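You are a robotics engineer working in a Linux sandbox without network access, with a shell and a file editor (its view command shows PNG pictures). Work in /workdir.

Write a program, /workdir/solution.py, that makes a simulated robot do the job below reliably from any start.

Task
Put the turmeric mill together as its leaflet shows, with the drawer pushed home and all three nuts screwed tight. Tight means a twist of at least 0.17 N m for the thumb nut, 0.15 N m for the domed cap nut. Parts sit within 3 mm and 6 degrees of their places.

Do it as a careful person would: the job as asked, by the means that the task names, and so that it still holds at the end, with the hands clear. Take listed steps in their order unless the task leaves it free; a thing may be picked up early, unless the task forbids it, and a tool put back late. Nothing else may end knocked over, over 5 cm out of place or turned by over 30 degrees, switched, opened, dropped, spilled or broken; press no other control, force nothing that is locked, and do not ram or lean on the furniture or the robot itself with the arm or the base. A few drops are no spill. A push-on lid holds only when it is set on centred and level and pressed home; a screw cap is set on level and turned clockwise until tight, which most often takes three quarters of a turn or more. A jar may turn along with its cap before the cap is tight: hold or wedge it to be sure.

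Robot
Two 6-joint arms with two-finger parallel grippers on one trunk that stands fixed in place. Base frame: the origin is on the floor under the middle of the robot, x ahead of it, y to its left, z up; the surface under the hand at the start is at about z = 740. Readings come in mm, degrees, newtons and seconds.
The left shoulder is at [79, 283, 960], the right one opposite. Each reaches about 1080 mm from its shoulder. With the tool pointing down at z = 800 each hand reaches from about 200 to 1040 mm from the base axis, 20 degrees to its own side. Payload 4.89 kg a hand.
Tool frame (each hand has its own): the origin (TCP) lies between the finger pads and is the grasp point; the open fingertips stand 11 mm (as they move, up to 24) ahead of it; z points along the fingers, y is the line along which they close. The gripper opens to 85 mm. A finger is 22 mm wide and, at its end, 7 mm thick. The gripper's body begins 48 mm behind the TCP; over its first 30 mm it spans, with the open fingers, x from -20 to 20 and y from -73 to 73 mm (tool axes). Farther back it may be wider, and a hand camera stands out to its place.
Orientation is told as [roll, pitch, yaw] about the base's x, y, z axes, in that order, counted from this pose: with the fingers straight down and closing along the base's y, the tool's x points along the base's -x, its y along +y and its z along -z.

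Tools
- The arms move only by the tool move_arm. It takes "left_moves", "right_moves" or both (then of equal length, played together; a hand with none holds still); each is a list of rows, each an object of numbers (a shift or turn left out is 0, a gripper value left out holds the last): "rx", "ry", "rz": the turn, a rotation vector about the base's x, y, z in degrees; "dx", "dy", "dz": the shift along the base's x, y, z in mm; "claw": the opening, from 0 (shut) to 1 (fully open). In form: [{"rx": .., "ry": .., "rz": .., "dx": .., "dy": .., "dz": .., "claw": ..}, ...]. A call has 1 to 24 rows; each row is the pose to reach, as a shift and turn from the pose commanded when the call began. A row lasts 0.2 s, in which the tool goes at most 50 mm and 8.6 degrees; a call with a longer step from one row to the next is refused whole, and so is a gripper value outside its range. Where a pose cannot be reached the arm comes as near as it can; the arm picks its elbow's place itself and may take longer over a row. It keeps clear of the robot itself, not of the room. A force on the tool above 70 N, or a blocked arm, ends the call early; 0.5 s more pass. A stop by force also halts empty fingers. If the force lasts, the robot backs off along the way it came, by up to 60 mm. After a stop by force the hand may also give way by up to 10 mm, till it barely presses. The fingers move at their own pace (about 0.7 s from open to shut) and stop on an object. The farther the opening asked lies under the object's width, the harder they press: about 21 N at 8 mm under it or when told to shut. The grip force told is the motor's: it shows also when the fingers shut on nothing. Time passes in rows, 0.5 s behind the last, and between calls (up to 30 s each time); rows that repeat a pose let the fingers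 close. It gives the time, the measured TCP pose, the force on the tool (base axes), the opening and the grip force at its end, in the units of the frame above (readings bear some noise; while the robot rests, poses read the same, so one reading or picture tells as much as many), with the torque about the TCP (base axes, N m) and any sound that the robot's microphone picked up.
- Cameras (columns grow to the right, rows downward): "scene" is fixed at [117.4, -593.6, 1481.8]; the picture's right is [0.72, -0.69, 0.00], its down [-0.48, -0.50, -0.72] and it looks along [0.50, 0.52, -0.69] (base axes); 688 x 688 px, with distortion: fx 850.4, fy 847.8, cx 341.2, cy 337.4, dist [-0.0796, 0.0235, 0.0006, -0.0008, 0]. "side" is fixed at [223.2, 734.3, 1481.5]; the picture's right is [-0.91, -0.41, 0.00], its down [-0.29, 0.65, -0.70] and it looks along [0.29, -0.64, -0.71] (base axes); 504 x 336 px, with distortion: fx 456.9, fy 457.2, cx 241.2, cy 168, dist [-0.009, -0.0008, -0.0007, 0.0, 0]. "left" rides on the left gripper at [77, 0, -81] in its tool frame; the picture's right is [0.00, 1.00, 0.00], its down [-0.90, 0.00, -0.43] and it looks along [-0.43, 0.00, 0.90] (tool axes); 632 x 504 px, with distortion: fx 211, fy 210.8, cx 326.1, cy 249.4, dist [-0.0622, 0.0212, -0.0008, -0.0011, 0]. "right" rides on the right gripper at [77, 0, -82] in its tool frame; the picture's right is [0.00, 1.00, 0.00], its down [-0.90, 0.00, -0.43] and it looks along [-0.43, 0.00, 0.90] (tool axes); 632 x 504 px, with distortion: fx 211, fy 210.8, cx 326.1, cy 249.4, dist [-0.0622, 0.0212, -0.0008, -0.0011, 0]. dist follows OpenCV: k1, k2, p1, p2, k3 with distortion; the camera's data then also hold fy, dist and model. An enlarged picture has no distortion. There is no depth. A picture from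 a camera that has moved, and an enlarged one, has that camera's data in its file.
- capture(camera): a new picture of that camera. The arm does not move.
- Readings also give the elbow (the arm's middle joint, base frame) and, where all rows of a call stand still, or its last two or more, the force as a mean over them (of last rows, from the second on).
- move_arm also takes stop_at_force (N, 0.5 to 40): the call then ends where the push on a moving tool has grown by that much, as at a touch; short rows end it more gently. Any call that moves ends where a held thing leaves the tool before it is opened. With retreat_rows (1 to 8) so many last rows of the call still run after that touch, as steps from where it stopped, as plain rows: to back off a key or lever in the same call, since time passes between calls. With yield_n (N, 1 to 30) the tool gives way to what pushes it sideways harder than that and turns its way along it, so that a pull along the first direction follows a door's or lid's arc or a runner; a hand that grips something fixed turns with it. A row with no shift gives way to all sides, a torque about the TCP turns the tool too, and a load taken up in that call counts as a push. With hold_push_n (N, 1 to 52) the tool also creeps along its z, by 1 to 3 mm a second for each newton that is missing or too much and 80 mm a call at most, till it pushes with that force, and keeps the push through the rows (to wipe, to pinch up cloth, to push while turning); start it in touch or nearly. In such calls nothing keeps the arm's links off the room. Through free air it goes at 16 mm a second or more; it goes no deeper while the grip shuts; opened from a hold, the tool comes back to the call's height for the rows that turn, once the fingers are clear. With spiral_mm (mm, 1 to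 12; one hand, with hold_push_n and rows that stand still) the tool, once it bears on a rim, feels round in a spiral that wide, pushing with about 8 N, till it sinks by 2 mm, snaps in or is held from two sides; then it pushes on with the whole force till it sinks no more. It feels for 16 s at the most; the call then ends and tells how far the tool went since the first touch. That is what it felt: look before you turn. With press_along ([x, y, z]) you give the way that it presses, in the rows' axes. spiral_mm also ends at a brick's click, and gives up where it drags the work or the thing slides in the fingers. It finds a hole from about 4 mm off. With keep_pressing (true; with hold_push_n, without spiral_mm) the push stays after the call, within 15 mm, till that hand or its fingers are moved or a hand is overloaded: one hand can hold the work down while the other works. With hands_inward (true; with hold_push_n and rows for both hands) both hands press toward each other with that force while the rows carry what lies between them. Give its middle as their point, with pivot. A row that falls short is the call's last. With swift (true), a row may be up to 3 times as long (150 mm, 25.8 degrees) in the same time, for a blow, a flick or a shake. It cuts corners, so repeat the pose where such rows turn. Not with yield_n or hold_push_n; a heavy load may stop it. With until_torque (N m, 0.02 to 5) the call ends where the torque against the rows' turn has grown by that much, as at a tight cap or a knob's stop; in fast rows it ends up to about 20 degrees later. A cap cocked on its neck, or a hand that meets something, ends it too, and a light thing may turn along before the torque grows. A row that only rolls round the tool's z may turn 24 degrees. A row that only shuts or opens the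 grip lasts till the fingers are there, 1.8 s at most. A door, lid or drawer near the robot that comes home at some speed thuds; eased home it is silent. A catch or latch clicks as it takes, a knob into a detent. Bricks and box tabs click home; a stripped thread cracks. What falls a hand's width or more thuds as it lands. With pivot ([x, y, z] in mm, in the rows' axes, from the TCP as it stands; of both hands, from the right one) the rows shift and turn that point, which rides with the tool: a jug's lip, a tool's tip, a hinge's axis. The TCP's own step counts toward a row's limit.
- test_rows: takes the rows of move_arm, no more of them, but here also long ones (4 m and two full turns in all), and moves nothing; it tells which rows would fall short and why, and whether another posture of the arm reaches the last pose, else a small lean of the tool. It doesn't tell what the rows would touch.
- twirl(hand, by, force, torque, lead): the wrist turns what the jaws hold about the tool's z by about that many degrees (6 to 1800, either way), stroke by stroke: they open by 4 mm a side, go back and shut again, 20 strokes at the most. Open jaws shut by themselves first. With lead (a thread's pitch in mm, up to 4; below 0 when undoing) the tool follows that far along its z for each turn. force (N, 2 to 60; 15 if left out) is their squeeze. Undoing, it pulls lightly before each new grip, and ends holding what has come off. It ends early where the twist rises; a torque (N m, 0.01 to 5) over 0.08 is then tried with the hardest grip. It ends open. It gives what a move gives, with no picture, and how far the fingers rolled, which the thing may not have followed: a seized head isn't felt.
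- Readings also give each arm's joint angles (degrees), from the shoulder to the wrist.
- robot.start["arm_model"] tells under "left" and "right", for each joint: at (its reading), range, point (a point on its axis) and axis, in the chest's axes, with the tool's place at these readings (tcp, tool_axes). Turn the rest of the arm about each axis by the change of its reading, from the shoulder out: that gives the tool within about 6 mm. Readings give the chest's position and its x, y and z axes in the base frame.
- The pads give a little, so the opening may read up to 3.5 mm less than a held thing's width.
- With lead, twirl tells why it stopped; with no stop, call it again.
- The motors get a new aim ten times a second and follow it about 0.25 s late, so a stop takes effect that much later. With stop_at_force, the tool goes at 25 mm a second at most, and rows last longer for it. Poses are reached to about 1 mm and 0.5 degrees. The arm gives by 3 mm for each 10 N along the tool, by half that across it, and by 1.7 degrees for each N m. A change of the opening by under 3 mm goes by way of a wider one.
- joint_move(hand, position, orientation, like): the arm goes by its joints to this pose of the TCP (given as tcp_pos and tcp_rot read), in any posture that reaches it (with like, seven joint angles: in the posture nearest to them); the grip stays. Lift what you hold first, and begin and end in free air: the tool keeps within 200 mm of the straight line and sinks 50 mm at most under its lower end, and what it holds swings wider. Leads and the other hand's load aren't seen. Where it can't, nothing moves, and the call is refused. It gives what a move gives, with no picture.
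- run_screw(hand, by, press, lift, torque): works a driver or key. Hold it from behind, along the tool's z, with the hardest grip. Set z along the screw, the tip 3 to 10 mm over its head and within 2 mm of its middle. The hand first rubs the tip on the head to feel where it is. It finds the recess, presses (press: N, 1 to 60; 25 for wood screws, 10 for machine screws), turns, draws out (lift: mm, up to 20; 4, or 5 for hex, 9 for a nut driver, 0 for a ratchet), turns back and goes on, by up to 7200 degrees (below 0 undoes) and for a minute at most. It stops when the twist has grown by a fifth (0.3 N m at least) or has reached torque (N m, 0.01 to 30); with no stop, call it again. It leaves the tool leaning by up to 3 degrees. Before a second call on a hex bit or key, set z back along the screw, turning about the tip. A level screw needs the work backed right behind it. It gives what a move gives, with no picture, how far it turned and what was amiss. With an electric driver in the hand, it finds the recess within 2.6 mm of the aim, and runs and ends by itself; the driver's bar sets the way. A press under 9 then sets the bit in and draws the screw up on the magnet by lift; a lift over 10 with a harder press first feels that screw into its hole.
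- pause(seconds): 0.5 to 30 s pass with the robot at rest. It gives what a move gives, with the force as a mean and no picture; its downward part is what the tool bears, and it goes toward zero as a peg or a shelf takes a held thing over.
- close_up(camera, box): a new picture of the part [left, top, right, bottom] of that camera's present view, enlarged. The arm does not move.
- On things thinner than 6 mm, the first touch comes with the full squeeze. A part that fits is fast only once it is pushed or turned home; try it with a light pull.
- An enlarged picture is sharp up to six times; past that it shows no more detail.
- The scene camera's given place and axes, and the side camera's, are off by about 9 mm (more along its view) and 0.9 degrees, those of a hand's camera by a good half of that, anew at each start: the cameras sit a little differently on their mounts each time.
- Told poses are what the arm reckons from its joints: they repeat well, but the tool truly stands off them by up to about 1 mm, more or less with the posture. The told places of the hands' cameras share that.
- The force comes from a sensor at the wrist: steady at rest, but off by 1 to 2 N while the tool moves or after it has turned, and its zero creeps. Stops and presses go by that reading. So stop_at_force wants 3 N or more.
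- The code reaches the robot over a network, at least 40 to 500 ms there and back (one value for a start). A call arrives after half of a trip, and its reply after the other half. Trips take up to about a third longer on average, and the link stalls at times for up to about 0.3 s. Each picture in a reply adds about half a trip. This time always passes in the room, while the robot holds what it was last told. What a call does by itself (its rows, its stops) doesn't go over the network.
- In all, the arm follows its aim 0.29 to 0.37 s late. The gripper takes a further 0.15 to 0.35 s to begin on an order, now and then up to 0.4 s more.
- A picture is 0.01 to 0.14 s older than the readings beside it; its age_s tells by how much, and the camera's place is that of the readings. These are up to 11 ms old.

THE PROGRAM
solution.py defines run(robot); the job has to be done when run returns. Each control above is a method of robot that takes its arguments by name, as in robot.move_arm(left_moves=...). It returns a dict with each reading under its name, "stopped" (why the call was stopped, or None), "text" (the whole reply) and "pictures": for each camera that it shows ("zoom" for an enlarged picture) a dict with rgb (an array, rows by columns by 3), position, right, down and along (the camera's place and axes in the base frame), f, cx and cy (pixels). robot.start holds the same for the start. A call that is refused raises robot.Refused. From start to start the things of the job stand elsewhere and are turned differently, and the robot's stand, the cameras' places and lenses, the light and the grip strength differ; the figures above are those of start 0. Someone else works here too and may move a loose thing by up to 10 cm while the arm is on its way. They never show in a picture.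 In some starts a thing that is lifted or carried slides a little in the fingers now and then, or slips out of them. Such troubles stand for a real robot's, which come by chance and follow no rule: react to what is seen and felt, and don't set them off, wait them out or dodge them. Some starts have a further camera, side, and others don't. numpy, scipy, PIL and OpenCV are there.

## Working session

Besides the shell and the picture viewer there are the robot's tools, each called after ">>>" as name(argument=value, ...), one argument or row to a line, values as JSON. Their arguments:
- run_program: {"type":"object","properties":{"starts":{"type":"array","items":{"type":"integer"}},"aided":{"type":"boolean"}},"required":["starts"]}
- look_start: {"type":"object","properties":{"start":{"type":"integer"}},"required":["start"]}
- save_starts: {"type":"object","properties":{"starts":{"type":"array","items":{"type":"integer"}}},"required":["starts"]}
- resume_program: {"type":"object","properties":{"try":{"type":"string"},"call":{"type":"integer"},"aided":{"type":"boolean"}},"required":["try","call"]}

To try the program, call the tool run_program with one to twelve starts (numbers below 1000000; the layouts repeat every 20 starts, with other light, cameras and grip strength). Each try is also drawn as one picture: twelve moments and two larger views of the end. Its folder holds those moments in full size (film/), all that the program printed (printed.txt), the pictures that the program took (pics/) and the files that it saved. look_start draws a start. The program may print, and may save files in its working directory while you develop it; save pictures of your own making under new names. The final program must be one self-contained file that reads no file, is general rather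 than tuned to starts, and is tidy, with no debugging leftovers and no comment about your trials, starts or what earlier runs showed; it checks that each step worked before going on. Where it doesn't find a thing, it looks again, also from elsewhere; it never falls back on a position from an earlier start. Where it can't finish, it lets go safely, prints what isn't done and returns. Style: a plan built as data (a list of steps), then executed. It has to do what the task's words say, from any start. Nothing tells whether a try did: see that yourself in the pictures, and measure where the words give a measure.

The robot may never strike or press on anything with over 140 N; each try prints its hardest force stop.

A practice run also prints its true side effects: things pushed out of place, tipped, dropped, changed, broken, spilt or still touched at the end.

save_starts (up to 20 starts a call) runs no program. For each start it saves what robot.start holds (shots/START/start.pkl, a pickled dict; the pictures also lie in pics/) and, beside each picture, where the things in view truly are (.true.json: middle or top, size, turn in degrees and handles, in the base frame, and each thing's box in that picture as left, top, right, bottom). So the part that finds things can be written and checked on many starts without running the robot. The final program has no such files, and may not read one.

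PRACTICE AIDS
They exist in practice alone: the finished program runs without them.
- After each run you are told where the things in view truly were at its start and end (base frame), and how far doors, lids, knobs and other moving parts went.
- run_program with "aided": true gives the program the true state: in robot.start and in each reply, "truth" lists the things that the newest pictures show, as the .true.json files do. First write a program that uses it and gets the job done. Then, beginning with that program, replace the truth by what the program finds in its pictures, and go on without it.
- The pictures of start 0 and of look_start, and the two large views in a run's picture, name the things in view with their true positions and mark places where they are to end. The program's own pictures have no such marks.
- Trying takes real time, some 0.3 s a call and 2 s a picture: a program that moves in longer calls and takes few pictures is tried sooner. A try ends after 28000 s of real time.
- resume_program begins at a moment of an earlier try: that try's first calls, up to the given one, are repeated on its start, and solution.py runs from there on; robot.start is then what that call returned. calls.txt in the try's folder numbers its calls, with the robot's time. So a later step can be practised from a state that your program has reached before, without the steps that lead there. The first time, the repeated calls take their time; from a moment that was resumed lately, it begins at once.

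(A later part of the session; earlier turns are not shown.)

```bash
cd /workdir/my; cat debug_tail.py; cat mkresume.py; cat x_resume.py; cat rd.py; cat mont.py; grep -n "^def \|^class " src/30_vision.py
```

```text
# ======================================================================= DEBUG (not in the final file)
import pickle as _pk, sys as _sys, time as _time, io as _io, base64 as _b64, traceback as _tb
_LOG = open('log.txt', 'w'); _D = dict(n=0, truth={}, fresh={}, views=[], stop=None, resume=None, clock=0, inner=0, step='')
_NAMES = {'box': 'mill box', 'drawer': 'mill drawer', 'hopper': 'mill hopper', 'lid': 'hopper lid', 'collar': 'grind collar', 'crank': 'mill crank', 'cap nut': 'domed cap nut'}
def _log(*a):
    print(*a, file=_LOG, flush=True)
def _r(v, k=1):
    return np.round(np.asarray(v, float), k).tolist()
def _where():
    f, out = _sys._getframe(2), []
    while f:
        if f.f_code.co_name not in ('call', 'attempt', '_attempt', 'run', '_run', '<module>', '<genexpr>', 'wrapped') and 'Pose' in f.f_globals:
            out.append(f.f_code.co_name)
        f = f.f_back
    return '<'.join(out[:4])
class _Proxy:
    def __init__(s, robot):
        s._r, s.start, s.Refused = robot, robot.start, robot.Refused
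    def __getattr__(s, name):
        def wrapped(**kw):
            where = _where()
            try:
                r = getattr(s._r, name)(**kw)
            except s.Refused as e:
                _log('REFUSED', name, where, e); raise
            _D['n'] += 1; _D['clock'] = r.get('clock', _D['clock'])
            if 'truth' in r:
                fresh = {}
                for t in r['truth']: fresh.setdefault(t['name'], []).append(t)
                _D['truth'].update(fresh); _D['fresh'] = fresh
            hands = [h for h in ('left', 'right') if h + '_moves' in kw or kw.get('hand') == h] or (['left', 'right'] if name == 'pause' else [])
            if name == 'close_up' or name == 'capture':
                _log(_D['n'], name, kw, where)
            for h in hands:
                rows = kw.get(h + '_moves', [])
                extra = [l[:110] for l in r['text'].split('\n') if not l.startswith(('left_', 'right_', 'clock', 'chest', 'left j', 'right j'))]
                _log(_D['n'], r['clock'], h[0], where, len(rows), {k: v for k, v in kw.items() if not k.endswith('moves')} or '', r[h + '_tcp_pos'], r[h + '_tcp_rot'], 'F', r[h + '_contact_force'], 'T', r[h + '_ft_torque'], 'w', r[h + '_width'], r[h + '_gripper_force'], 'STOP' if r['stopped'] else '', extra or '')
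                arm = _D.get('job') and _D['job'].arms[h == 'right']
                if arm and arm.hold and 'truth' in r:
                    e = _truth(arm.hold.part_at(Pose(np.array(r[h + '_tcp_pos']), r[h + '_tcp_rot'][2])))
                    if e: _log('      held', e)
                if 'truth' in r and _D['step'].startswith(('screw', 'point', 'put the crank')) and 'roll' in where or 'hand_over' in where:
                    names = ['thumb nut'] if 'thumb' in _D['step'] else ['burr shaft', 'mill crank', 'domed cap nut']
                    _log('      T', ' | '.join(f"{t['name'][-5:]} {t['yaw']:.0f} z{t['foot_top_z'][0]:.0f} t{t['tilt']}" for n in names for t in _D['fresh'].get(n, [])))
            return r
        return wrapped
def _truth(part):
    ts = _D.get('fresh', {}).get(_NAMES.get(part.shape.name, part.shape.name))
    if not ts: return ''
    def foot(t):
        p = at_height(t['centre'], t['foot_top_z'][0]) - (38.5 * heading(t['yaw']) if part.shape is CRANK else 0)
        return p, t
    p, t = min(map(foot, ts), key=lambda o: gap(o[0], part.place))
    dy = wrap(part.yaw - t['yaw'] - 45 * (part.shape is HOPPER), part.shape.period) if part.shape.period else 0
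    return f"ERR {_r(part.place - p)} yaw {dy:.1f} tilt {t['tilt']}"
def _wrap(name, show):
    inner = globals()[name]
    def wrapped(*a, **k):
        _D['inner'] += 1
        try: out = inner(*a, **k)
        finally: _D['inner'] -= 1
        if not _D['inner']: _log('   ', name, show(a, out))
        return out
    globals()[name] = wrapped
def _part(p):
    return 'None' if p is None else f'{p.shape.name} {_r(p.place)} yaw {p.yaw:.1f} score {p.score:.2f} {_truth(p)}'
def _keep(view, what):
    _D['views'].append((view.number, {k: v for k, v in vars(view).items() if k in ('focal', 'middle', 'tool', 'tcp', 'opening')}, view.mount.copy(), what))
_wrap('measure', lambda a, o: (_keep(a[0], (a[1].shape.name, a[1].place.copy(), a[1].yaw, _where())), f'{_part(o)} moved {_r(o.place - a[1].place)} {o.yaw - a[1].yaw:.1f}')[1])
_wrap('find_part', lambda a, o: a[1].name + ' -> ' + _part(o))
_wrap('find_resting', lambda a, o: f'view {a[0].number} {a[1].name} -> tilt {o and o.shape.tilt} ' + _part(o))
_wrap('find_hexagon', lambda a, o: f"{o and (_r(o.place), round(o.yaw % 60, 1))} true {_D['truth'].get('burr shaft', [{'yaw': 0}])[0]['yaw'] % 60}")
_wrap('find_box', lambda a, o: _part(o))
_wrap('calibrate', lambda a, o: f'{_r(o[0], 2)} {_part(o[1])}')
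_wrap('opening_contrast', lambda a, o: f'{a[1].yaw:.0f} {o:.2f} {_truth(a[1])}')
_view = Arm.view
def _v(self, window):
    v = _view(self, window); v.number = _D['n']; _keep(v, (self.name, _D.get('fresh'))); return v
Arm.view = _v
def _constants():
    named = {k: v for k, v in globals().items() if isinstance(v, Shape)}
    for i, step in enumerate(PLAN):
        for j, a in enumerate(step[2:]):
            named[f'{step[0]}/{j}'] = a
            if hasattr(a, 'seat'): named[f'{step[0]}/{j}s'] = a.seat
    return named
def _dump(job):
    names = {id(v): k for k, v in _constants().items()}
    class P(_pk.Pickler):
        def persistent_id(s, o):
            if isinstance(o, _Proxy): return 'robot'
            if isinstance(o, View) or (isinstance(o, dict) and ('rgb' in o or 'pictures' in o)): return 'none'
            if isinstance(o, type) and o.__module__ == __name__: return 'class ' + o.__name__
            return names.get(id(o))
    b = _io.BytesIO(); P(b).dump(job); return b.getvalue()
def _load(data, robot):
    named = _constants()
    class U(_pk.Unpickler):
        def persistent_load(s, k):
            return robot if k == 'robot' else None if k == 'none' else globals()[k[6:]] if k.startswith('class ') else named[k]
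    return U(_io.BytesIO(data)).load()
_attempt0 = attempt
class _End(BaseException): pass
def _attempt(job, name, *a):
    _D['job'] = job; _D['step'] = name; action = a[0]
    def traced(*b):
        try: return action(*b)
        except Trouble: raise
        except Exception:
            _log(_tb.format_exc()); raise
    a = (traced,) + a[1:]
    if name == _D['stop']: raise _End()
    _log(f'### {name} @call {_D["n"]} clock {_D["clock"]} cpu {_time.process_time():.0f}')
    try: open(f'state_{_D["n"]}_{name.replace(" ", "_")}.pkl', 'wb').write(_dump(job))
    except Exception as e: _log('no state', repr(e))
    try: return _attempt0(job, name, *a)
    finally: _pk.dump(_D['views'], open('views.pkl', 'wb'))
attempt = _attempt
_print = print
def print(*a, **k):
    if 'file' not in k:
        _print('!!!', _D['n'], *a, file=_LOG, flush=True); a = (_D['n'],) + a
        _print('    ALL', '; '.join(f"{n} {_r(t['centre'][:2], 0)} z{t['foot_top_z']} y{t['yaw']} t{t['tilt']}" for n, ts in _D.get('fresh', {}).items() for t in ts if 'foot_top_z' in t), file=_LOG, flush=True)
    _print(*a, **k)
_run, _Job = run, Job
def run(robot):
    global Job, PLAN
    robot = _Proxy(robot)
    if _D['resume']:
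        _D['n'], name, data, lens = _D['resume']
        job = _load(_b64.b64decode(data), robot)
        readings = dict(robot.start)
        for arm in job.arms:
            arm.readings = {**readings} if arm is job.arms[0] else job.arms[0].readings
            arm.lens = dict(lens[arm.name], rgb=np.zeros((504, 632, 3)))
        job.views = []
        k = [s[0] for s in PLAN].index(name)
        _keepc = _constants(); globals()['_constants'] = lambda: _keepc
        PLAN = PLAN[k:]
        Job = lambda robot: job; Job.clear_hands = _Job.clear_hands
        if 'left_tcp_pos' not in readings: job.arms[0].call('pause', seconds=0.5)
    try: _run(robot)
    except _End: print('ended early')
    except Exception:
        _log(_tb.format_exc()); print(_tb.format_exc()[-500:])
    _log('END clock', _D['clock'], 'cpu', _time.process_time())
"""python3 mkresume.py RUN 'step words' [extra.py] -> builds solution.py for resume_program; prints call number"""
import sys,glob,base64,json,os,re
run,words=sys.argv[1:3]
f=[f for f in glob.glob(f'/workdir/runs/{run}/state_*.pkl') if words.replace(' ','_') in f][0]
n,name=re.match(r'state_(\d+)_(.*)\.pkl',os.path.basename(f)).groups()
lens={h:dict(f=211,cx=326.1,cy=249.4) for h in('left','right')}
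st=run.split('start')[1]
for h in lens:
    for d in sorted(glob.glob(f'/workdir/runs/*_start{st}')):
        if os.path.exists(f'{d}/pics/000_{h}.json'):
            j=json.load(open(f'{d}/pics/000_{h}.json')); lens[h]={k:j[k] for k in('f','cx','cy')}; break
s=f"\n_D['resume']=({n},{name.replace('_',' ')!r},{base64.b64encode(open(f,'rb').read()).decode()!r},{lens})\n"
if len(sys.argv)>3: s+=open(sys.argv[3]).read()
open('/workdir/my/x_resume.py','w').write(s); os.system('python3 /workdir/my/build.py debug /workdir/my/x_resume.py'); print('try',run,'call',n)

_D['resume']=(70,'set the hopper on its studs','gASV1wsAAAAAAACMCWNsYXNzIEpvYpRRKYGUfZQojARhcm1zlF2UKIwJY2xhc3MgQXJtlFEpgZR9lCiMBXJvYm90lGgIUYwEbmFtZZSMBGxlZnSUjAhyZWFkaW5nc5SMBG5vbmWUUYwEc2lkZZRLAYwIc2hvdWxkZXKUjBZudW1weS5fY29yZS5tdWx0aWFycmF5lIwMX3JlY29uc3RydWN0lJOUjAVudW1weZSMB25kYXJyYXmUk5RLAIWUQwFilIeUUpQoSwFLA4WUaBKMBWR0eXBllJOUjAJmOJSJiIeUUpQoSwOMATyUTk5OSv////9K/////0sAdJRiiUMYZmZmZmbmTUDNzMzMzDx6QJqZmZmZAY5AlHSUYowFbW91bnSUaBFoFEsAhZRoFoeUUpQoSwFLBoWUaB6JQzCaatLVDb4RwDoIzquu9BNAvyvfkk4rBEBR39E+jRjUv4dibpa/qqY/KVrp15x72j+UdJRijAV0YWJsZZRoD4wGc2NhbGFylJOUaB5DCMXBVsxoIYdAlIaUUpSMBGhvbGSUTowHb3BlbmluZ5RLKIwGcGFya2VklImMBGJ1c3mUiYwEbGVuc5RoDFGMA2FpbZSMCmNsYXNzIFBvc2WUUSmBlH2UKIwFcGxhY2WUaBFoFEsAhZRoFoeUUpQoSwFLA4WUaB6JQxiu6Gbg0Cx9QFRaSOK5y1DANm+HCbHDjUCUdJRijAN5YXeUaCxoHkMIlMGBBLsQZcCUhpRSlIwFcGl0Y2iURwAAAAAAAAAAdWKMBHR1cm6UjCFzY2lweS5zcGF0aWFsLnRyYW5zZm9ybS5fcm90YXRpb26UjAhSb3RhdGlvbpSTlCmBlGgRaBRLAIWUaBaHlFKUKEsBSwFLBIaUaB6JQyD1hEub0UP7Pj7m/0GMEjG/JM9ASRzX77/H6VV6wou5P5R0lGKIhpRidWKMCWNsYXNzIEFybZRRKYGUfZQoaAhoCFFoCYwFcmlnaHSUaAtoDFFoDUr/////aA5oEWgUSwCFlGgWh5RSlChLAUsDhZRoHolDGGZmZmZm5k1AMzMzMzNDesCamZmZmQGOQJR0lGJoI2gRaBRLAIWUaBaHlFKUKEsBSwaFlGgeiUMwnv9Fk2ieG8B8NM4R16IPwKlTJcUY4RBAyBa/7QBT4D/CF+toP4LNPwGGIhLFCbA/lHSUYmgqaCxoHkMIEtbrs+kfh0CUhpRSlGgwTmgxR0BVQAAAAAAAaDKIaDOJaDRoDFFoNYwKY2xhc3MgUG9zZZRRKYGUfZQoaDloEWgUSwCFlGgWh5RSlChLAUsDhZRoHolDGAAAAAAAIHxAFa5H4XpgfcCkcD0K10CQQJR0lGJoQGgsaB5DCAAAAAAAAPA8lIaUUpRoREcAAAAAAAAAAGhFaEgpgZRoEWgUSwCFlGgWh5RSlChLAUsBSwSGlGgeiUMgAAAAAAAAAAAAAAAAAAAAADmdUqJG34E8AAAAAAAA8D+UdJRiiIaUYowEdG9vbJRoEWgUSwCFlGgWh5RSlChLAUsDSwOGlGgeiUNIAAAAAAAA8L85nVKiRt+RvAAAAAAAAACAOZ1SokbfkbwAAAAAAADwPwAAAAAAAACAAAAAAAAAAIAAAAAAAAAAAAAAAAAAAPC/lHSUYnViaEVoSCmBlGgRaBRLAIWUaBaHlFKUKEsBSwFLBIaUaB6JQyAuhieKZbxJPwAAAAAAAAAAtkjP12MFeTzCX2pa///vP5R0lGKIhpRidWJljANib3iUjApjbGFzcyBQYXJ0lF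EpgZR9lCiMBXNoYXBllIwDQk9YlFFoOWgRaBRLAIWUaBaHlFKUKEsBSwOFlGgeiUMYUJ6x1NItfUCkpesVYa5QwMXBVsxoIYdAlHSUYmhAaCxoHkMILgr8CHYhVsCUhpRSlIwFc2NvcmWUaCxoHkMIwIvbqyGd7z+UhpRSlIwHY2xhcml0eZRoLGgeQwjAi9urIZ3vP5SGlFKUjAZmaXR0ZWSUiYwEbGFzdJROjAZzbGlkZXOUSwB1YowFcGFydHOUXZQojApjbGFzcyBQYXJ0lFEpgZR9lChoi4wGSE9QUEVSlFFoOWgRaBRLAIWUaBaHlFKUKEsBSwOFlGgeiUMYtr6SFtlChEADYfST04BwwBLW67PpH4dAlHSUYmhAaCxoHkMINh3vctsAXkCUhpRSlGiWRwAAAAAAAAAAaJpHAAAAAAAAAABonolon05ooEsAdWKMCmNsYXNzIFBhcnSUUSmBlH2UKGiLjAZEUkFXRVKUUWg5aBFoFEsAhZRoFoeUUpQoSwFLA4WUaB6JQxh89Xpn2zN7QBC7/a+R4lDAxcFWzGiBh0CUdJRiaEBoLGgeQwgyCvwIdiFWwJSGlFKUaJZHAAAAAAAAAABomkcAAAAAAAAAAGieiGifTmigSwB1YowKY2xhc3MgUGFydJRRKYGUfZQoaIuMA0xJRJRRaDloEWgUSwCFlGgWh5RSlChLAUsDhZRoHolDGIjZhDNY64FAHOoRl/6ybEAS1uuz6R+HQJR0lGJoQGgsaB5DCGtQ5QpzAyK+lIaUUpRolkcAAAAAAAAAAGiaRwAAAAAAAAAAaJ6JaJ9OaKBLAHVijApjbGFzcyBQYXJ0lFEpgZR9lChoi4wFQ1JBTkuUUWg5aBFoFEsAhZRoFoeUUpQoSwFLA4WUaB6JQxg2VTiHv1yGQNDI9u43jlDAEtbrs+kfh0CUdJRiaEBoLGgeQwiJ+1HPCGZwQJSGlFKUaJZHAAAAAAAAAABomkcAAAAAAAAAAGieiWifTmigSwB1YowKY2xhc3MgUGFydJRRKYGUfZQoaIuMBFJJTkeUUWg5aBFoFEsAhZRoFoeUUpQoSwFLA4WUaB6JQxjDC/RO4C59QGFBKFjtxVDAxcFWzGgBiUCUdJRiaEBoLGgeQwiAdP3AfaL3P5SGlFKUaJZHAAAAAAAAAABomkcAAAAAAAAAAGieiGifTmigSwB1YowKY2xhc3MgUGFydJRRKYGUfZQoaIuMBkNPTExBUpRRaDloEWgUSwCFlGgWh5RSlChLAUsDhZRoHolDGHe9BzKRo3lA68g0iuT0YUAS1uuz6R+HQJR0lGJoQGgsaB5DCMI9+eudtwU+lIaUUpRolkcAAAAAAAAAAGiaRwAAAAAAAAAAaJ6JaJ9OaKBLAHVijApjbGFzcyBQYXJ0lFEpgZR9lChoi4wFU0hBRlSUUWg5aBFoFEsAhZRoFoeUUpQoSwFLA4WUaB6JQxjc1Qmu6Dl9QEZzWkzb0VDAxcFWzGgBiUCUdJRiaEBoLGgeQwiAdP3AfaL3P5SGlFKUaJZHAAAAAAAAAABomkcAAAAAAAAAAGieiGifTmigSwB1YowKY2xhc3MgUGFydJRRKYGUfZQoaIuMB0NBUF9OVVSUUWg5aBFoFEsAhZRoFoeUUpQoSwFLA4WUaB6JQxj0P5T7AquAQL0xDQ9sU27AEtbrs+kfh0CUdJRiaEBoLGgeQwh8GX7FQWIyvpSGlFKUaJZHAAAAAAAAAABomkcAAAAAAAAAAGieiWifTmigSwB1YowKY2xhc3MgUGFydJRRKYGUfZQoaIuMCVRIVU1CX05VVJRRaDloEWgUSwCFlGgWh5RSlChLAUsDhZRoHolDGKU8SRFM14NATPJHAs/CV0AS1uuz6R+HQJR0lGJoQGgsaB5DCEBnduP4IAY+lIaUUpRolkcAAAAAAAAAAGiaRwAAAAAAAAAAaJ6JaJ9OaKBLAHVijApjbGFzcyBQYXJ0lFEpgZR9lChoi2oOAQAAUWg5aBFoFEsAhZRoFoeUUpQoSwFLA4WUaB6JQxhNk3UXrY5+QGjGgolgz2XAEtbrs+kfh0CUdJRiaEBoLGgeQwgdiJSvrpMGvpSGlFKUaJZHAAAAAAAAAABomkcAAAAAAAAAAGieiWifTmigSwB1YmWMBXZpZXdzlF2UKGgMUWgMUWgMUWgMUWgMUWgMUWgMUWgMUWgMUWgMUWgMUWWMB2NsdXR0ZXKUaBFoFEsAhZRoFoeUUpQoSwFNKCtLA4aUaB6JQsALBAAAAAAAAMBiQAAAAAAAAInAAAAAAACQj0AAAAAAAABkQAAAAAAAAInAAAAAAACQj0AAAAAAAEBlQAAAAAAAAInAAAAAAACQj0AAAAAAAIBmQAAAAAAAAInAAAAAAA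CQj0AAAAAAAMBnQAAAAAAAAInAAAAAAACQj0AAAAAAAABpQAAAAAAAAInAAAAAAACQj0AAAAAAAEBqQAAAAAAAAInAAAAAAACQj0AAAAAAAIBrQAAAAAAAAInAAAAAAACQj0AAAAAAAMBsQAAAAAAAAInAAAAAAACQj0AAAAAAAABuQAAAAAAAAInAAAAAAACQj0AAAAAAAEBvQAAAAAAAAInAAAAAAACQj0AAAAAAAEBwQAAAAAAAAInAAAAAAACQj0AAAAAAAOBwQAAAAAAAAInAAAAAAACQj0AAAAAAAIBxQAAAAAAAAInAAAAAAACQj0AAAAAAACByQAAAAAAAAInAAAAAAACQj0AAAAAAAMByQAAAAAAAAInAAAAAAACQj0AAAAAAAGBzQAAAAAAAAInAAAAAAACQj0AAAAAAAAB0QAAAAAAAAInAAAAAAACQj0AAAAAAAKB0QAAAAAAAAInAAAAAAACQj0AAAAAAAEB1QAAAAAAAAInAAAAAAACQj0AAAAAAAOB1QAAAAAAAAInAAAAAAACQj0AAAAAAAIB2QAAAAAAAAInAAAAAAACQj0AAAAAAACB3QAAAAAAAAInAAAAAAACQj0AAAAAAAMB3QAAAAAAAAInAAAAAAACQj0AAAAAAAGB4QAAAAAAAAInAAAAAAACQj0AAAAAAAAB5QAAAAAAAAInAAAAAAACQj0AAAAAAAKB5QAAAAAAAAInAAAAAAACQj0AAAAAAAEB6QAAAAAAAAInAAAAAAACQj0AAAAAAAOB6QAAAAAAAAInAAAAAAACQj0AAAAAAAIB7QAAAAAAAAInAAAAAAACQj0AAAAAAACB8QAAAAAAAAInAAAAAAACQj0AAAAAAAMB8QAAAAAAAAInAAAAAAACQj0AAAAAAAGB9QAAAAAAAAInAAAAAAACQj0AAAAAAAAB+QAAAAAAAAInAAAAAAACQj0AAAAAAAKB+QAAAAAAAAInAAAAAAACQj0AAAAAAAEB/QAAAAAAAAInAAAAAAACQj0AAAAAAAOB/QAAAAAAAAInAAAAAAACQj0AAAAAAAECAQAAAAAAAAInAAAAAAACQj0AAAAAAAJCAQAAAAAAAAInAAAAAAACQj0AAAAAAAOCAQAAAAAAAAInAAAAAAACQj0AAAAAAADCBQAAAAAAAAInAAAAAAACQj0AAAAAAAICBQAAAAAAAAInAAAAAAACQj0AAAAAAANCBQAAAAAAAAInAAAAAAACQj0AAAAAAACCCQAAAAAAAAInAAAAAAACQj0AAAAAAAHCCQAAAAAAAAInAAAAAAACQj0AAAAAAAMCCQAAAAAAAAInAAAAAAACQj0AAAAAAABCDQAAAAAAAAInAAAAAAACQj0AAAAAAAGCDQAAAAAAAAInAAAAAAACQj0AAAAAAALCDQAAAAAAAAInAAAAAAACQj0AAAAAAAACEQAAAAAAAAInAAAAAAACQj0AAAAAAAFCEQAAAAAAAAInAAAAAAACQj0AAAAAAAKCEQAAAAAAAAInAAAAAAACQj0AAAAAAAPCEQAAAAAAAAInAAAAAAACQj0AAAAAAAECFQAAAAAAAAInAAAAAAACQj0AAAAAAAJCFQAAAAAAAAInAAAAAAACQj0AAAAAAAOCFQAAAAAAAAInAAAAAAACQj0AAAAAAADCGQAAAAAAAAInAAAAAAACQj0< truncated 340569 characters >AAACQj0AAAAAAAPCEQAAAAAAAwIdAAAAAAACQj0AAAAAAAECFQAAAAAAAwIdAAAAAAACQj0AAAAAAAJCFQAAAAAAAwIdAAAAAAACQj0AAAAAAAOCFQAAAAAAAwIdAAAAAAACQj0AAAAAAADCGQAAAAAAAwIdAAAAAAACQj0AAAAAAAICGQAAAAAAAwIdAAAAAAACQj0AAAAAAANCGQAAAAAAAwIdAAAAAAACQj0AAAAAAACCHQAAAAAAAwIdAAAAAAACQj0AAAAAAAHCHQAAAAAAAwIdAAAAAAACQj0AAAAAAAMCHQAAAAAAAwIdAAAAAAACQj0AAAAAAABCIQAAAAAAAwIdAAAAAAACQj0AAAAAAAGCIQAAAAAAAwIdAAAAAAACQj0AAAAAAALCIQAAAAAAAwIdAAAAAAACQj0AAAAAAAACJQAAAAAAAwIdAAAAAAACQj0AAAAAAAFCJQAAAAAAAwIdAAAAAAACQj0AAAAAAAKCJQAAAAAAAwIdAAAAAAACQj0AAAAAAAPCJQAAAAAAAwIdAAAAAAACQj0AAAAAAAECKQAAAAAAAwIdAAAAAAACQj0AAAAAAAJCKQAAAAAAAwIdAAAAAAACQj0AAAAAAAOCKQAAAAAAAwIdAAAAAAACQj0AAAAAAADCLQAAAAAAAwIdA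AAAAAACQj0AAAAAAAICLQAAAAAAAwIdAAAAAAACQj0AAAAAAANCLQAAAAAAAwIdAAAAAAACQj0AAAAAAACCMQAAAAAAAwIdAAAAAAACQj0AAAAAAAHCMQAAAAAAAwIdAAAAAAACQj0AAAAAAAMCMQAAAAAAAwIdAAAAAAACQj0AAAAAAABCNQAAAAAAAwIdAAAAAAACQj0AAAAAAAGCNQAAAAAAAwIdAAAAAAACQj0AAAAAAALCNQAAAAAAAwIdAAAAAAACQj0AAAAAAAACOQAAAAAAAwIdAAAAAAACQj0AAAAAAAFCOQAAAAAAAwIdAAAAAAACQj0AAAAAAAKCOQAAAAAAAwIdAAAAAAACQj0AAAAAAAPCOQAAAAAAAwIdAAAAAAACQj0AAAAAAAECPQAAAAAAAwIdAAAAAAACQj0AAAAAAAJCPQAAAAAAAwIdAAAAAAACQj0AAAAAAAOCPQAAAAAAAwIdAAAAAAACQj0AAAAAAABiQQAAAAAAAwIdAAAAAAACQj0AAAAAAAECQQAAAAAAAwIdAAAAAAACQj0AAAAAAAGiQQAAAAAAAwIdAAAAAAACQj0AAAAAAAJCQQAAAAAAAwIdAAAAAAACQj0AAAAAAALiQQAAAAAAAwIdAAAAAAACQj0AAAAAAAOCQQAAAAAAAwIdAAAAAAACQj0AAAAAAAAiRQAAAAAAAwIdAAAAAAACQj0AAAAAAADCRQAAAAAAAwIdAAAAAAACQj0AAAAAAAFiRQAAAAAAAwIdAAAAAAACQj0AAAAAAAICRQAAAAAAAwIdAAAAAAACQj0AAAAAAAKiRQAAAAAAAwIdAAAAAAACQj0AAAAAAANCRQAAAAAAAwIdAAAAAAACQj0AAAAAAAMBiQAAAAAAAEIhAAAAAAACQj0AAAAAAAABkQAAAAAAAEIhAAAAAAACQj0AAAAAAAEBlQAAAAAAAEIhAAAAAAACQj0AAAAAAAIBmQAAAAAAAEIhAAAAAAACQj0AAAAAAAMBnQAAAAAAAEIhAAAAAAACQj0AAAAAAAABpQAAAAAAAEIhAAAAAAACQj0AAAAAAAEBqQAAAAAAAEIhAAAAAAACQj0AAAAAAAIBrQAAAAAAAEIhAAAAAAACQj0AAAAAAAMBsQAAAAAAAEIhAAAAAAACQj0AAAAAAAABuQAAAAAAAEIhAAAAAAACQj0AAAAAAAEBvQAAAAAAAEIhAAAAAAACQj0AAAAAAAEBwQAAAAAAAEIhAAAAAAACQj0AAAAAAAOBwQAAAAAAAEIhAAAAAAACQj0AAAAAAAIBxQAAAAAAAEIhAAAAAAACQj0AAAAAAACByQAAAAAAAEIhAAAAAAACQj0AAAAAAAMByQAAAAAAAEIhAAAAAAACQj0AAAAAAAGBzQAAAAAAAEIhAAAAAAACQj0AAAAAAAAB0QAAAAAAAEIhAAAAAAACQj0AAAAAAAKB0QAAAAAAAEIhAAAAAAACQj0AAAAAAAEB1QAAAAAAAEIhAAAAAAACQj0AAAAAAAOB1QAAAAAAAEIhAAAAAAACQj0AAAAAAAIB2QAAAAAAAEIhAAAAAAACQj0AAAAAAACB3QAAAAAAAEIhAAAAAAACQj0AAAAAAAMB3QAAAAAAAEIhAAAAAAACQj0AAAAAAAGB4QAAAAAAAEIhAAAAAAACQj0AAAAAAAAB5QAAAAAAAEIhAAAAAAACQj0AAAAAAAKB5QAAAAAAAEIhAAAAAAACQj0AAAAAAAEB6QAAAAAAAEIhAAAAAAACQj0AAAAAAAOB6QAAAAAAAEIhAAAAAAACQj0AAAAAAAIB7QAAAAAAAEIhAAAAAAACQj0AAAAAAACB8QAAAAAAAEIhAAAAAAACQj0AAAAAAAMB8QAAAAAAAEIhAAAAAAACQj0AAAAAAAGB9QAAAAAAAEIhAAAAAAACQj0AAAAAAAAB+QAAAAAAAEIhAAAAAAACQj0AAAAAAAKB+QAAAAAAAEIhAAAAAAACQj0AAAAAAAEB/QAAAAAAAEIhAAAAAAACQj0AAAAAAAOB/QAAAAAAAEIhAAAAAAACQj0AAAAAAAECAQAAAAAAAEIhAAAAAAACQj0AAAAAAAJCAQAAAAAAAEIhAAAAAAACQj0AAAAAAAOCAQAAAAAAAEIhAAAAAAACQj0AAAAAAADCBQAAAAAAAEIhAAAAAAACQj0AAAAAAAICBQAAAAAAAEIhAAAAAAACQj0AAAAAAANCBQAAAAAAAEIhAAAAAAACQj0AAAAAAACCCQAAAAAAAEIhAAAAAAACQj0AAAAAAAHCCQAAAAAAAEIhAAAAAAACQj0AAAAAAAMCCQAAAAAAAEIhAAAAAAACQj0AAAAAAABCDQAAAAAAAEIhAAAAAAACQj0AAAAAAAGCDQAAAAAAAEIhA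AAAAAACQj0AAAAAAALCDQAAAAAAAEIhAAAAAAACQj0AAAAAAAACEQAAAAAAAEIhAAAAAAACQj0AAAAAAAFCEQAAAAAAAEIhAAAAAAACQj0AAAAAAAKCEQAAAAAAAEIhAAAAAAACQj0AAAAAAAPCEQAAAAAAAEIhAAAAAAACQj0AAAAAAAECFQAAAAAAAEIhAAAAAAACQj0AAAAAAAJCFQAAAAAAAEIhAAAAAAACQj0AAAAAAAOCFQAAAAAAAEIhAAAAAAACQj0AAAAAAADCGQAAAAAAAEIhAAAAAAACQj0AAAAAAAICGQAAAAAAAEIhAAAAAAACQj0AAAAAAANCGQAAAAAAAEIhAAAAAAACQj0AAAAAAACCHQAAAAAAAEIhAAAAAAACQj0AAAAAAAHCHQAAAAAAAEIhAAAAAAACQj0AAAAAAAMCHQAAAAAAAEIhAAAAAAACQj0AAAAAAABCIQAAAAAAAEIhAAAAAAACQj0AAAAAAAGCIQAAAAAAAEIhAAAAAAACQj0AAAAAAALCIQAAAAAAAEIhAAAAAAACQj0AAAAAAAACJQAAAAAAAEIhAAAAAAACQj0AAAAAAAFCJQAAAAAAAEIhAAAAAAACQj0AAAAAAAKCJQAAAAAAAEIhAAAAAAACQj0AAAAAAAPCJQAAAAAAAEIhAAAAAAACQj0AAAAAAAECKQAAAAAAAEIhAAAAAAACQj0AAAAAAAJCKQAAAAAAAEIhAAAAAAACQj0AAAAAAAOCKQAAAAAAAEIhAAAAAAACQj0AAAAAAADCLQAAAAAAAEIhAAAAAAACQj0AAAAAAAICLQAAAAAAAEIhAAAAAAACQj0AAAAAAANCLQAAAAAAAEIhAAAAAAACQj0AAAAAAACCMQAAAAAAAEIhAAAAAAACQj0AAAAAAAHCMQAAAAAAAEIhAAAAAAACQj0AAAAAAAMCMQAAAAAAAEIhAAAAAAACQj0AAAAAAABCNQAAAAAAAEIhAAAAAAACQj0AAAAAAAGCNQAAAAAAAEIhAAAAAAACQj0AAAAAAALCNQAAAAAAAEIhAAAAAAACQj0AAAAAAAACOQAAAAAAAEIhAAAAAAACQj0AAAAAAAFCOQAAAAAAAEIhAAAAAAACQj0AAAAAAAKCOQAAAAAAAEIhAAAAAAACQj0AAAAAAAPCOQAAAAAAAEIhAAAAAAACQj0AAAAAAAECPQAAAAAAAEIhAAAAAAACQj0AAAAAAAJCPQAAAAAAAEIhAAAAAAACQj0AAAAAAAOCPQAAAAAAAEIhAAAAAAACQj0AAAAAAABiQQAAAAAAAEIhAAAAAAACQj0AAAAAAAECQQAAAAAAAEIhAAAAAAACQj0AAAAAAAGiQQAAAAAAAEIhAAAAAAACQj0AAAAAAAJCQQAAAAAAAEIhAAAAAAACQj0AAAAAAALiQQAAAAAAAEIhAAAAAAACQj0AAAAAAAOCQQAAAAAAAEIhAAAAAAACQj0AAAAAAAAiRQAAAAAAAEIhAAAAAAACQj0AAAAAAADCRQAAAAAAAEIhAAAAAAACQj0AAAAAAAFiRQAAAAAAAEIhAAAAAAACQj0AAAAAAAICRQAAAAAAAEIhAAAAAAACQj0AAAAAAAKiRQAAAAAAAEIhAAAAAAACQj0AAAAAAANCRQAAAAAAAEIhAAAAAAACQj0AAAAAAAMBiQAAAAAAAYIhAAAAAAACQj0AAAAAAAABkQAAAAAAAYIhAAAAAAACQj0AAAAAAAEBlQAAAAAAAYIhAAAAAAACQj0AAAAAAAIBmQAAAAAAAYIhAAAAAAACQj0AAAAAAAMBnQAAAAAAAYIhAAAAAAACQj0AAAAAAAABpQAAAAAAAYIhAAAAAAACQj0AAAAAAAEBqQAAAAAAAYIhAAAAAAACQj0AAAAAAAIBrQAAAAAAAYIhAAAAAAACQj0AAAAAAAMBsQAAAAAAAYIhAAAAAAACQj0AAAAAAAABuQAAAAAAAYIhAAAAAAACQj0AAAAAAAEBvQAAAAAAAYIhAAAAAAACQj0AAAAAAAEBwQAAAAAAAYIhAAAAAAACQj0AAAAAAAOBwQAAAAAAAYIhAAAAAAACQj0AAAAAAAIBxQAAAAAAAYIhAAAAAAACQj0AAAAAAACByQAAAAAAAYIhAAAAAAACQj0AAAAAAAMByQAAAAAAAYIhAAAAAAACQj0AAAAAAAGBzQAAAAAAAYIhAAAAAAACQj0AAAAAAAAB0QAAAAAAAYIhAAAAAAACQj0AAAAAAAKB0QAAAAAAAYIhAAAAAAACQj0AAAAAAAEB1QAAAAAAAYIhAAAAAAACQj0AAAAAAAOB1QAAAAAAAYIhAAAAAAACQj0AAAAAAAIB2QAAAAAAAYIhAAAAAAACQj0AAAAAAACB3QAAAAAAAYIhA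AAAAAACQj0AAAAAAAMB3QAAAAAAAYIhAAAAAAACQj0AAAAAAAGB4QAAAAAAAYIhAAAAAAACQj0AAAAAAAAB5QAAAAAAAYIhAAAAAAACQj0AAAAAAAKB5QAAAAAAAYIhAAAAAAACQj0AAAAAAAEB6QAAAAAAAYIhAAAAAAACQj0AAAAAAAOB6QAAAAAAAYIhAAAAAAACQj0AAAAAAAIB7QAAAAAAAYIhAAAAAAACQj0AAAAAAACB8QAAAAAAAYIhAAAAAAACQj0AAAAAAAMB8QAAAAAAAYIhAAAAAAACQj0AAAAAAAGB9QAAAAAAAYIhAAAAAAACQj0AAAAAAAAB+QAAAAAAAYIhAAAAAAACQj0AAAAAAAKB+QAAAAAAAYIhAAAAAAACQj0AAAAAAAEB/QAAAAAAAYIhAAAAAAACQj0AAAAAAAOB/QAAAAAAAYIhAAAAAAACQj0AAAAAAAECAQAAAAAAAYIhAAAAAAACQj0AAAAAAAJCAQAAAAAAAYIhAAAAAAACQj0AAAAAAAOCAQAAAAAAAYIhAAAAAAACQj0AAAAAAADCBQAAAAAAAYIhAAAAAAACQj0AAAAAAAICBQAAAAAAAYIhAAAAAAACQj0AAAAAAANCBQAAAAAAAYIhAAAAAAACQj0AAAAAAACCCQAAAAAAAYIhAAAAAAACQj0AAAAAAAHCCQAAAAAAAYIhAAAAAAACQj0AAAAAAAMCCQAAAAAAAYIhAAAAAAACQj0AAAAAAABCDQAAAAAAAYIhAAAAAAACQj0AAAAAAAGCDQAAAAAAAYIhAAAAAAACQj0AAAAAAALCDQAAAAAAAYIhAAAAAAACQj0AAAAAAAACEQAAAAAAAYIhAAAAAAACQj0AAAAAAAFCEQAAAAAAAYIhAAAAAAACQj0AAAAAAAKCEQAAAAAAAYIhAAAAAAACQj0AAAAAAAPCEQAAAAAAAYIhAAAAAAACQj0AAAAAAAECFQAAAAAAAYIhAAAAAAACQj0AAAAAAAJCFQAAAAAAAYIhAAAAAAACQj0AAAAAAAOCFQAAAAAAAYIhAAAAAAACQj0AAAAAAADCGQAAAAAAAYIhAAAAAAACQj0AAAAAAAICGQAAAAAAAYIhAAAAAAACQj0AAAAAAANCGQAAAAAAAYIhAAAAAAACQj0AAAAAAACCHQAAAAAAAYIhAAAAAAACQj0AAAAAAAHCHQAAAAAAAYIhAAAAAAACQj0AAAAAAAMCHQAAAAAAAYIhAAAAAAACQj0AAAAAAABCIQAAAAAAAYIhAAAAAAACQj0AAAAAAAGCIQAAAAAAAYIhAAAAAAACQj0AAAAAAALCIQAAAAAAAYIhAAAAAAACQj0AAAAAAAACJQAAAAAAAYIhAAAAAAACQj0AAAAAAAFCJQAAAAAAAYIhAAAAAAACQj0AAAAAAAKCJQAAAAAAAYIhAAAAAAACQj0AAAAAAAPCJQAAAAAAAYIhAAAAAAACQj0AAAAAAAECKQAAAAAAAYIhAAAAAAACQj0AAAAAAAJCKQAAAAAAAYIhAAAAAAACQj0AAAAAAAOCKQAAAAAAAYIhAAAAAAACQj0AAAAAAADCLQAAAAAAAYIhAAAAAAACQj0AAAAAAAICLQAAAAAAAYIhAAAAAAACQj0AAAAAAANCLQAAAAAAAYIhAAAAAAACQj0AAAAAAACCMQAAAAAAAYIhAAAAAAACQj0AAAAAAAHCMQAAAAAAAYIhAAAAAAACQj0AAAAAAAMCMQAAAAAAAYIhAAAAAAACQj0AAAAAAABCNQAAAAAAAYIhAAAAAAACQj0AAAAAAAGCNQAAAAAAAYIhAAAAAAACQj0AAAAAAALCNQAAAAAAAYIhAAAAAAACQj0AAAAAAAACOQAAAAAAAYIhAAAAAAACQj0AAAAAAAFCOQAAAAAAAYIhAAAAAAACQj0AAAAAAAKCOQAAAAAAAYIhAAAAAAACQj0AAAAAAAPCOQAAAAAAAYIhAAAAAAACQj0AAAAAAAECPQAAAAAAAYIhAAAAAAACQj0AAAAAAAJCPQAAAAAAAYIhAAAAAAACQj0AAAAAAAOCPQAAAAAAAYIhAAAAAAACQj0AAAAAAABiQQAAAAAAAYIhAAAAAAACQj0AAAAAAAECQQAAAAAAAYIhAAAAAAACQj0AAAAAAAGiQQAAAAAAAYIhAAAAAAACQj0AAAAAAAJCQQAAAAAAAYIhAAAAAAACQj0AAAAAAALiQQAAAAAAAYIhAAAAAAACQj0AAAAAAAOCQQAAAAAAAYIhAAAAAAACQj0AAAAAAAAiRQAAAAAAAYIhAAAAAAACQj0AAAAAAADCRQAAAAAAAYIhAAAAAAACQj0AAAAAAAFiRQAAAAAAAYIhAAAAAAACQj0AAAAAAAICRQAAAAAAAYIhA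AAAAAACQj0AAAAAAAKiRQAAAAAAAYIhAAAAAAACQj0AAAAAAANCRQAAAAAAAYIhAAAAAAACQj0AAAAAAAMBiQAAAAAAAsIhAAAAAAACQj0AAAAAAAABkQAAAAAAAsIhAAAAAAACQj0AAAAAAAEBlQAAAAAAAsIhAAAAAAACQj0AAAAAAAIBmQAAAAAAAsIhAAAAAAACQj0AAAAAAAMBnQAAAAAAAsIhAAAAAAACQj0AAAAAAAABpQAAAAAAAsIhAAAAAAACQj0AAAAAAAEBqQAAAAAAAsIhAAAAAAACQj0AAAAAAAIBrQAAAAAAAsIhAAAAAAACQj0AAAAAAAMBsQAAAAAAAsIhAAAAAAACQj0AAAAAAAABuQAAAAAAAsIhAAAAAAACQj0AAAAAAAEBvQAAAAAAAsIhAAAAAAACQj0AAAAAAAEBwQAAAAAAAsIhAAAAAAACQj0AAAAAAAOBwQAAAAAAAsIhAAAAAAACQj0AAAAAAAIBxQAAAAAAAsIhAAAAAAACQj0AAAAAAACByQAAAAAAAsIhAAAAAAACQj0AAAAAAAMByQAAAAAAAsIhAAAAAAACQj0AAAAAAAGBzQAAAAAAAsIhAAAAAAACQj0AAAAAAAAB0QAAAAAAAsIhAAAAAAACQj0AAAAAAAKB0QAAAAAAAsIhAAAAAAACQj0AAAAAAAEB1QAAAAAAAsIhAAAAAAACQj0AAAAAAAOB1QAAAAAAAsIhAAAAAAACQj0AAAAAAAIB2QAAAAAAAsIhAAAAAAACQj0AAAAAAACB3QAAAAAAAsIhAAAAAAACQj0AAAAAAAMB3QAAAAAAAsIhAAAAAAACQj0AAAAAAAGB4QAAAAAAAsIhAAAAAAACQj0AAAAAAAAB5QAAAAAAAsIhAAAAAAACQj0AAAAAAAKB5QAAAAAAAsIhAAAAAAACQj0AAAAAAAEB6QAAAAAAAsIhAAAAAAACQj0AAAAAAAOB6QAAAAAAAsIhAAAAAAACQj0AAAAAAAIB7QAAAAAAAsIhAAAAAAACQj0AAAAAAACB8QAAAAAAAsIhAAAAAAACQj0AAAAAAAMB8QAAAAAAAsIhAAAAAAACQj0AAAAAAAGB9QAAAAAAAsIhAAAAAAACQj0AAAAAAAAB+QAAAAAAAsIhAAAAAAACQj0AAAAAAAKB+QAAAAAAAsIhAAAAAAACQj0AAAAAAAEB/QAAAAAAAsIhAAAAAAACQj0AAAAAAAOB/QAAAAAAAsIhAAAAAAACQj0AAAAAAAECAQAAAAAAAsIhAAAAAAACQj0AAAAAAAJCAQAAAAAAAsIhAAAAAAACQj0AAAAAAAOCAQAAAAAAAsIhAAAAAAACQj0AAAAAAADCBQAAAAAAAsIhAAAAAAACQj0AAAAAAAICBQAAAAAAAsIhAAAAAAACQj0AAAAAAANCBQAAAAAAAsIhAAAAAAACQj0AAAAAAACCCQAAAAAAAsIhAAAAAAACQj0AAAAAAAHCCQAAAAAAAsIhAAAAAAACQj0AAAAAAAMCCQAAAAAAAsIhAAAAAAACQj0AAAAAAABCDQAAAAAAAsIhAAAAAAACQj0AAAAAAAGCDQAAAAAAAsIhAAAAAAACQj0AAAAAAALCDQAAAAAAAsIhAAAAAAACQj0AAAAAAAACEQAAAAAAAsIhAAAAAAACQj0AAAAAAAFCEQAAAAAAAsIhAAAAAAACQj0AAAAAAAKCEQAAAAAAAsIhAAAAAAACQj0AAAAAAAPCEQAAAAAAAsIhAAAAAAACQj0AAAAAAAECFQAAAAAAAsIhAAAAAAACQj0AAAAAAAJCFQAAAAAAAsIhAAAAAAACQj0AAAAAAAOCFQAAAAAAAsIhAAAAAAACQj0AAAAAAADCGQAAAAAAAsIhAAAAAAACQj0AAAAAAAICGQAAAAAAAsIhAAAAAAACQj0AAAAAAANCGQAAAAAAAsIhAAAAAAACQj0AAAAAAACCHQAAAAAAAsIhAAAAAAACQj0AAAAAAAHCHQAAAAAAAsIhAAAAAAACQj0AAAAAAAMCHQAAAAAAAsIhAAAAAAACQj0AAAAAAABCIQAAAAAAAsIhAAAAAAACQj0AAAAAAAGCIQAAAAAAAsIhAAAAAAACQj0AAAAAAALCIQAAAAAAAsIhAAAAAAACQj0AAAAAAAACJQAAAAAAAsIhAAAAAAACQj0AAAAAAAFCJQAAAAAAAsIhAAAAAAACQj0AAAAAAAKCJQAAAAAAAsIhAAAAAAACQj0AAAAAAAPCJQAAAAAAAsIhAAAAAAACQj0AAAAAAAECKQAAAAAAAsIhAAAAAAACQj0AAAAAAAJCKQAAAAAAAsIhAAAAAAACQj0AAAAAAAOCKQAAAAAAAsIhAAAAAAACQj0AAAAAAADCLQAAAAAAAsIhA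AAAAAACQj0AAAAAAAICLQAAAAAAAsIhAAAAAAACQj0AAAAAAANCLQAAAAAAAsIhAAAAAAACQj0AAAAAAACCMQAAAAAAAsIhAAAAAAACQj0AAAAAAAHCMQAAAAAAAsIhAAAAAAACQj0AAAAAAAMCMQAAAAAAAsIhAAAAAAACQj0AAAAAAABCNQAAAAAAAsIhAAAAAAACQj0AAAAAAAGCNQAAAAAAAsIhAAAAAAACQj0AAAAAAALCNQAAAAAAAsIhAAAAAAACQj0AAAAAAAACOQAAAAAAAsIhAAAAAAACQj0AAAAAAAFCOQAAAAAAAsIhAAAAAAACQj0AAAAAAAKCOQAAAAAAAsIhAAAAAAACQj0AAAAAAAPCOQAAAAAAAsIhAAAAAAACQj0AAAAAAAECPQAAAAAAAsIhAAAAAAACQj0AAAAAAAJCPQAAAAAAAsIhAAAAAAACQj0AAAAAAAOCPQAAAAAAAsIhAAAAAAACQj0AAAAAAABiQQAAAAAAAsIhAAAAAAACQj0AAAAAAAECQQAAAAAAAsIhAAAAAAACQj0AAAAAAAGiQQAAAAAAAsIhAAAAAAACQj0AAAAAAAJCQQAAAAAAAsIhAAAAAAACQj0AAAAAAALiQQAAAAAAAsIhAAAAAAACQj0AAAAAAAOCQQAAAAAAAsIhAAAAAAACQj0AAAAAAAAiRQAAAAAAAsIhAAAAAAACQj0AAAAAAADCRQAAAAAAAsIhAAAAAAACQj0AAAAAAAFiRQAAAAAAAsIhAAAAAAACQj0AAAAAAAICRQAAAAAAAsIhAAAAAAACQj0AAAAAAAKiRQAAAAAAAsIhAAAAAAACQj0AAAAAAANCRQAAAAAAAsIhAAAAAAACQj0CViQAAAAAAAACUdJRijAlrZWVwX2ZyZWWUaBFoFEsAhZRoFoeUUpQoSwFLAEsDhpRoHolDAJR0lGKMBm1pc3Nlc5RdlIwGc2VhdGVklH2UKIwWc2V0IHRoZSByaW5nIGJ1cnIgaW4vMJRRaNiMHHN0YW5kIHRoZSBidXJyIHNoYWZ0IGluIGl0LzCUUWjydXViLg==',{'left': {'f': 211.0, 'cx': 326.1, 'cy': 249.4}, 'right': {'f': 211.0, 'cx': 326.1, 'cy': 249.4}})
_D['stop']='screw the first thumb nut tight'
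_D['resume']=(82,)+_D['resume'][1:]
_fit=Job.fit
def _first(job,*a):
    if not _D.get('once'):
        _D['once']=1
        job.loose(HOPPER)[0].lose(np.array([640,-256,740.]))
        job.arms[1].call('pause',seconds=0.5); job.arms[1].adopt_pose(); job.arms[1].parked=False; job.arms[1].opening=85
    return _fit(job,*a)
PLAN[8]=(PLAN[8][0],_first)+PLAN[8][2:]
"""run data: pic(run,call) -> path; view(run,call) -> View; CLI: python3 rd.py [-wN] out cols run:call,call ..."""
import glob,pickle,sys,re,cv2,numpy as np,functools
@functools.cache
def table(run):
    d=f'/workdir/runs/{run}'
    calls=[int(l.split()[0]) for l in open(d+'/log.txt') if re.match(r'\d+ close_up',l)]
    files=sorted(glob.glob(d+'/pics/*_zoom.png'),key=lambda f:int(f.split('/')[-1].split('_')[0]))
    return dict(zip(calls[::-1],files[::-1]))
def pic(run,call): return table(run)[call]
@functools.cache
def records(run): return pickle.load(open(f'/workdir/runs/{run}/views.pkl','rb'))
def view(run,call,rgb=True):
    import sol
    R=[r for r in records(run) if r[0]==call]; v=sol.View.__new__(sol.View); v.__dict__.update(R[0][1]); v.hand,v.truth=R[0][3]
    v.mount=[r[2] for r in records(run) if r[3][0]==v.hand][-1].copy(); v.guesses=[r[3] for r in R[1:]]
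    if rgb: v.rgb=cv2.imread(pic(run,call))[:,:,::-1].copy()
    return v
if __name__=='__main__':
    from mont import mont
    a=sys.argv[1:]; w=480
    if a[0].startswith('-w'): w=int(a[0][2:]); a=a[1:]
    L=[]
    for s in a[2:]:
        r,c=s.split(':')
        for k in c.split(','):
            im=cv2.imread(pic(r,int(k))); cv2.putText(im,f'{r}:{k}',(4,20),0,0.7,(255,0,0),2); L.append(im)
    mont(L,a[0],int(a[1]),w=w,h=int(w*504/632))
import cv2,numpy as np,sys
def mont(files,out,cols=3,w=632,h=504,rot=False):
    L=[]
    for f in files:
        im=cv2.imread(f) if isinstance(f,str) else f
        if rot: im=im[::-1,::-1]
        k=min(w/im.shape[1],h/im.shape[0]); im=cv2.resize(im,None,fx=k,fy=k,interpolation=cv2.INTER_AREA if k<1 else cv2.INTER_CUBIC)
        c=np.zeros((h,w,3),np.uint8); c[:im.shape[0],:im.shape[1]]=im[:h,:w]
        if isinstance(f,str): cv2.putText(c,f.split('/')[-1][:-4],(4,16),0,0.5,(255,0,0),1)
        L.append(c)
    while len(L)%cols: L.append(np.zeros_like(L[0]))
    cv2.imwrite(out,np.vstack([np.hstack(L[i:i+cols]) for i in range(0,len(L),cols)]),[cv2.IMWRITE_JPEG_QUALITY,92])
if __name__=='__main__':
    a=sys.argv[1:]; rot='-r' in a; a=[x for x in a if x!='-r']
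    w=632
    if a[0].startswith('-w'): w=int(a[0][2:]); a=a[1:]
    mont(a[2:],a[0],int(a[1]),w=w,h=int(w*504/632),rot=rot)
6:def ramp(value, zero, one):
10:def sample(image, pixels, smooth=cv2.INTER_LINEAR):
15:def robust(errors, scale):
20:class View:
126:def sweep(view, shape, edges, low, high, cell, yaws, mask, base):
163:def fit_pose(view, samples_at, guess, spread, mask, reaches=(1.5, 0.8)):
175:def support(view, samples, mask):
185:def paint_share(view, paint, points, mask):
191:def measure(view, guess, mask, slack=3.0, hand=None):
221:def peaks(view, shape, low, high, cell, mask, base, count):
236:def find_part(views, shape, others, base, near=np.zeros(2), reach=2000.0):
264:def find_strays(view, shape, others, base):
279:def evidence(view, part, mask):
291:def find_resting(view, shape, near, others, slack=None):
303:def find_hexagon(view, collar):
325:def find_box(view, near=np.zeros(2), reach=2000.0):
339:def calibrate(box_views, boxes, finger_view):
364:def opening_contrast(view, box):
374:def map_clutter(views, parts):
```

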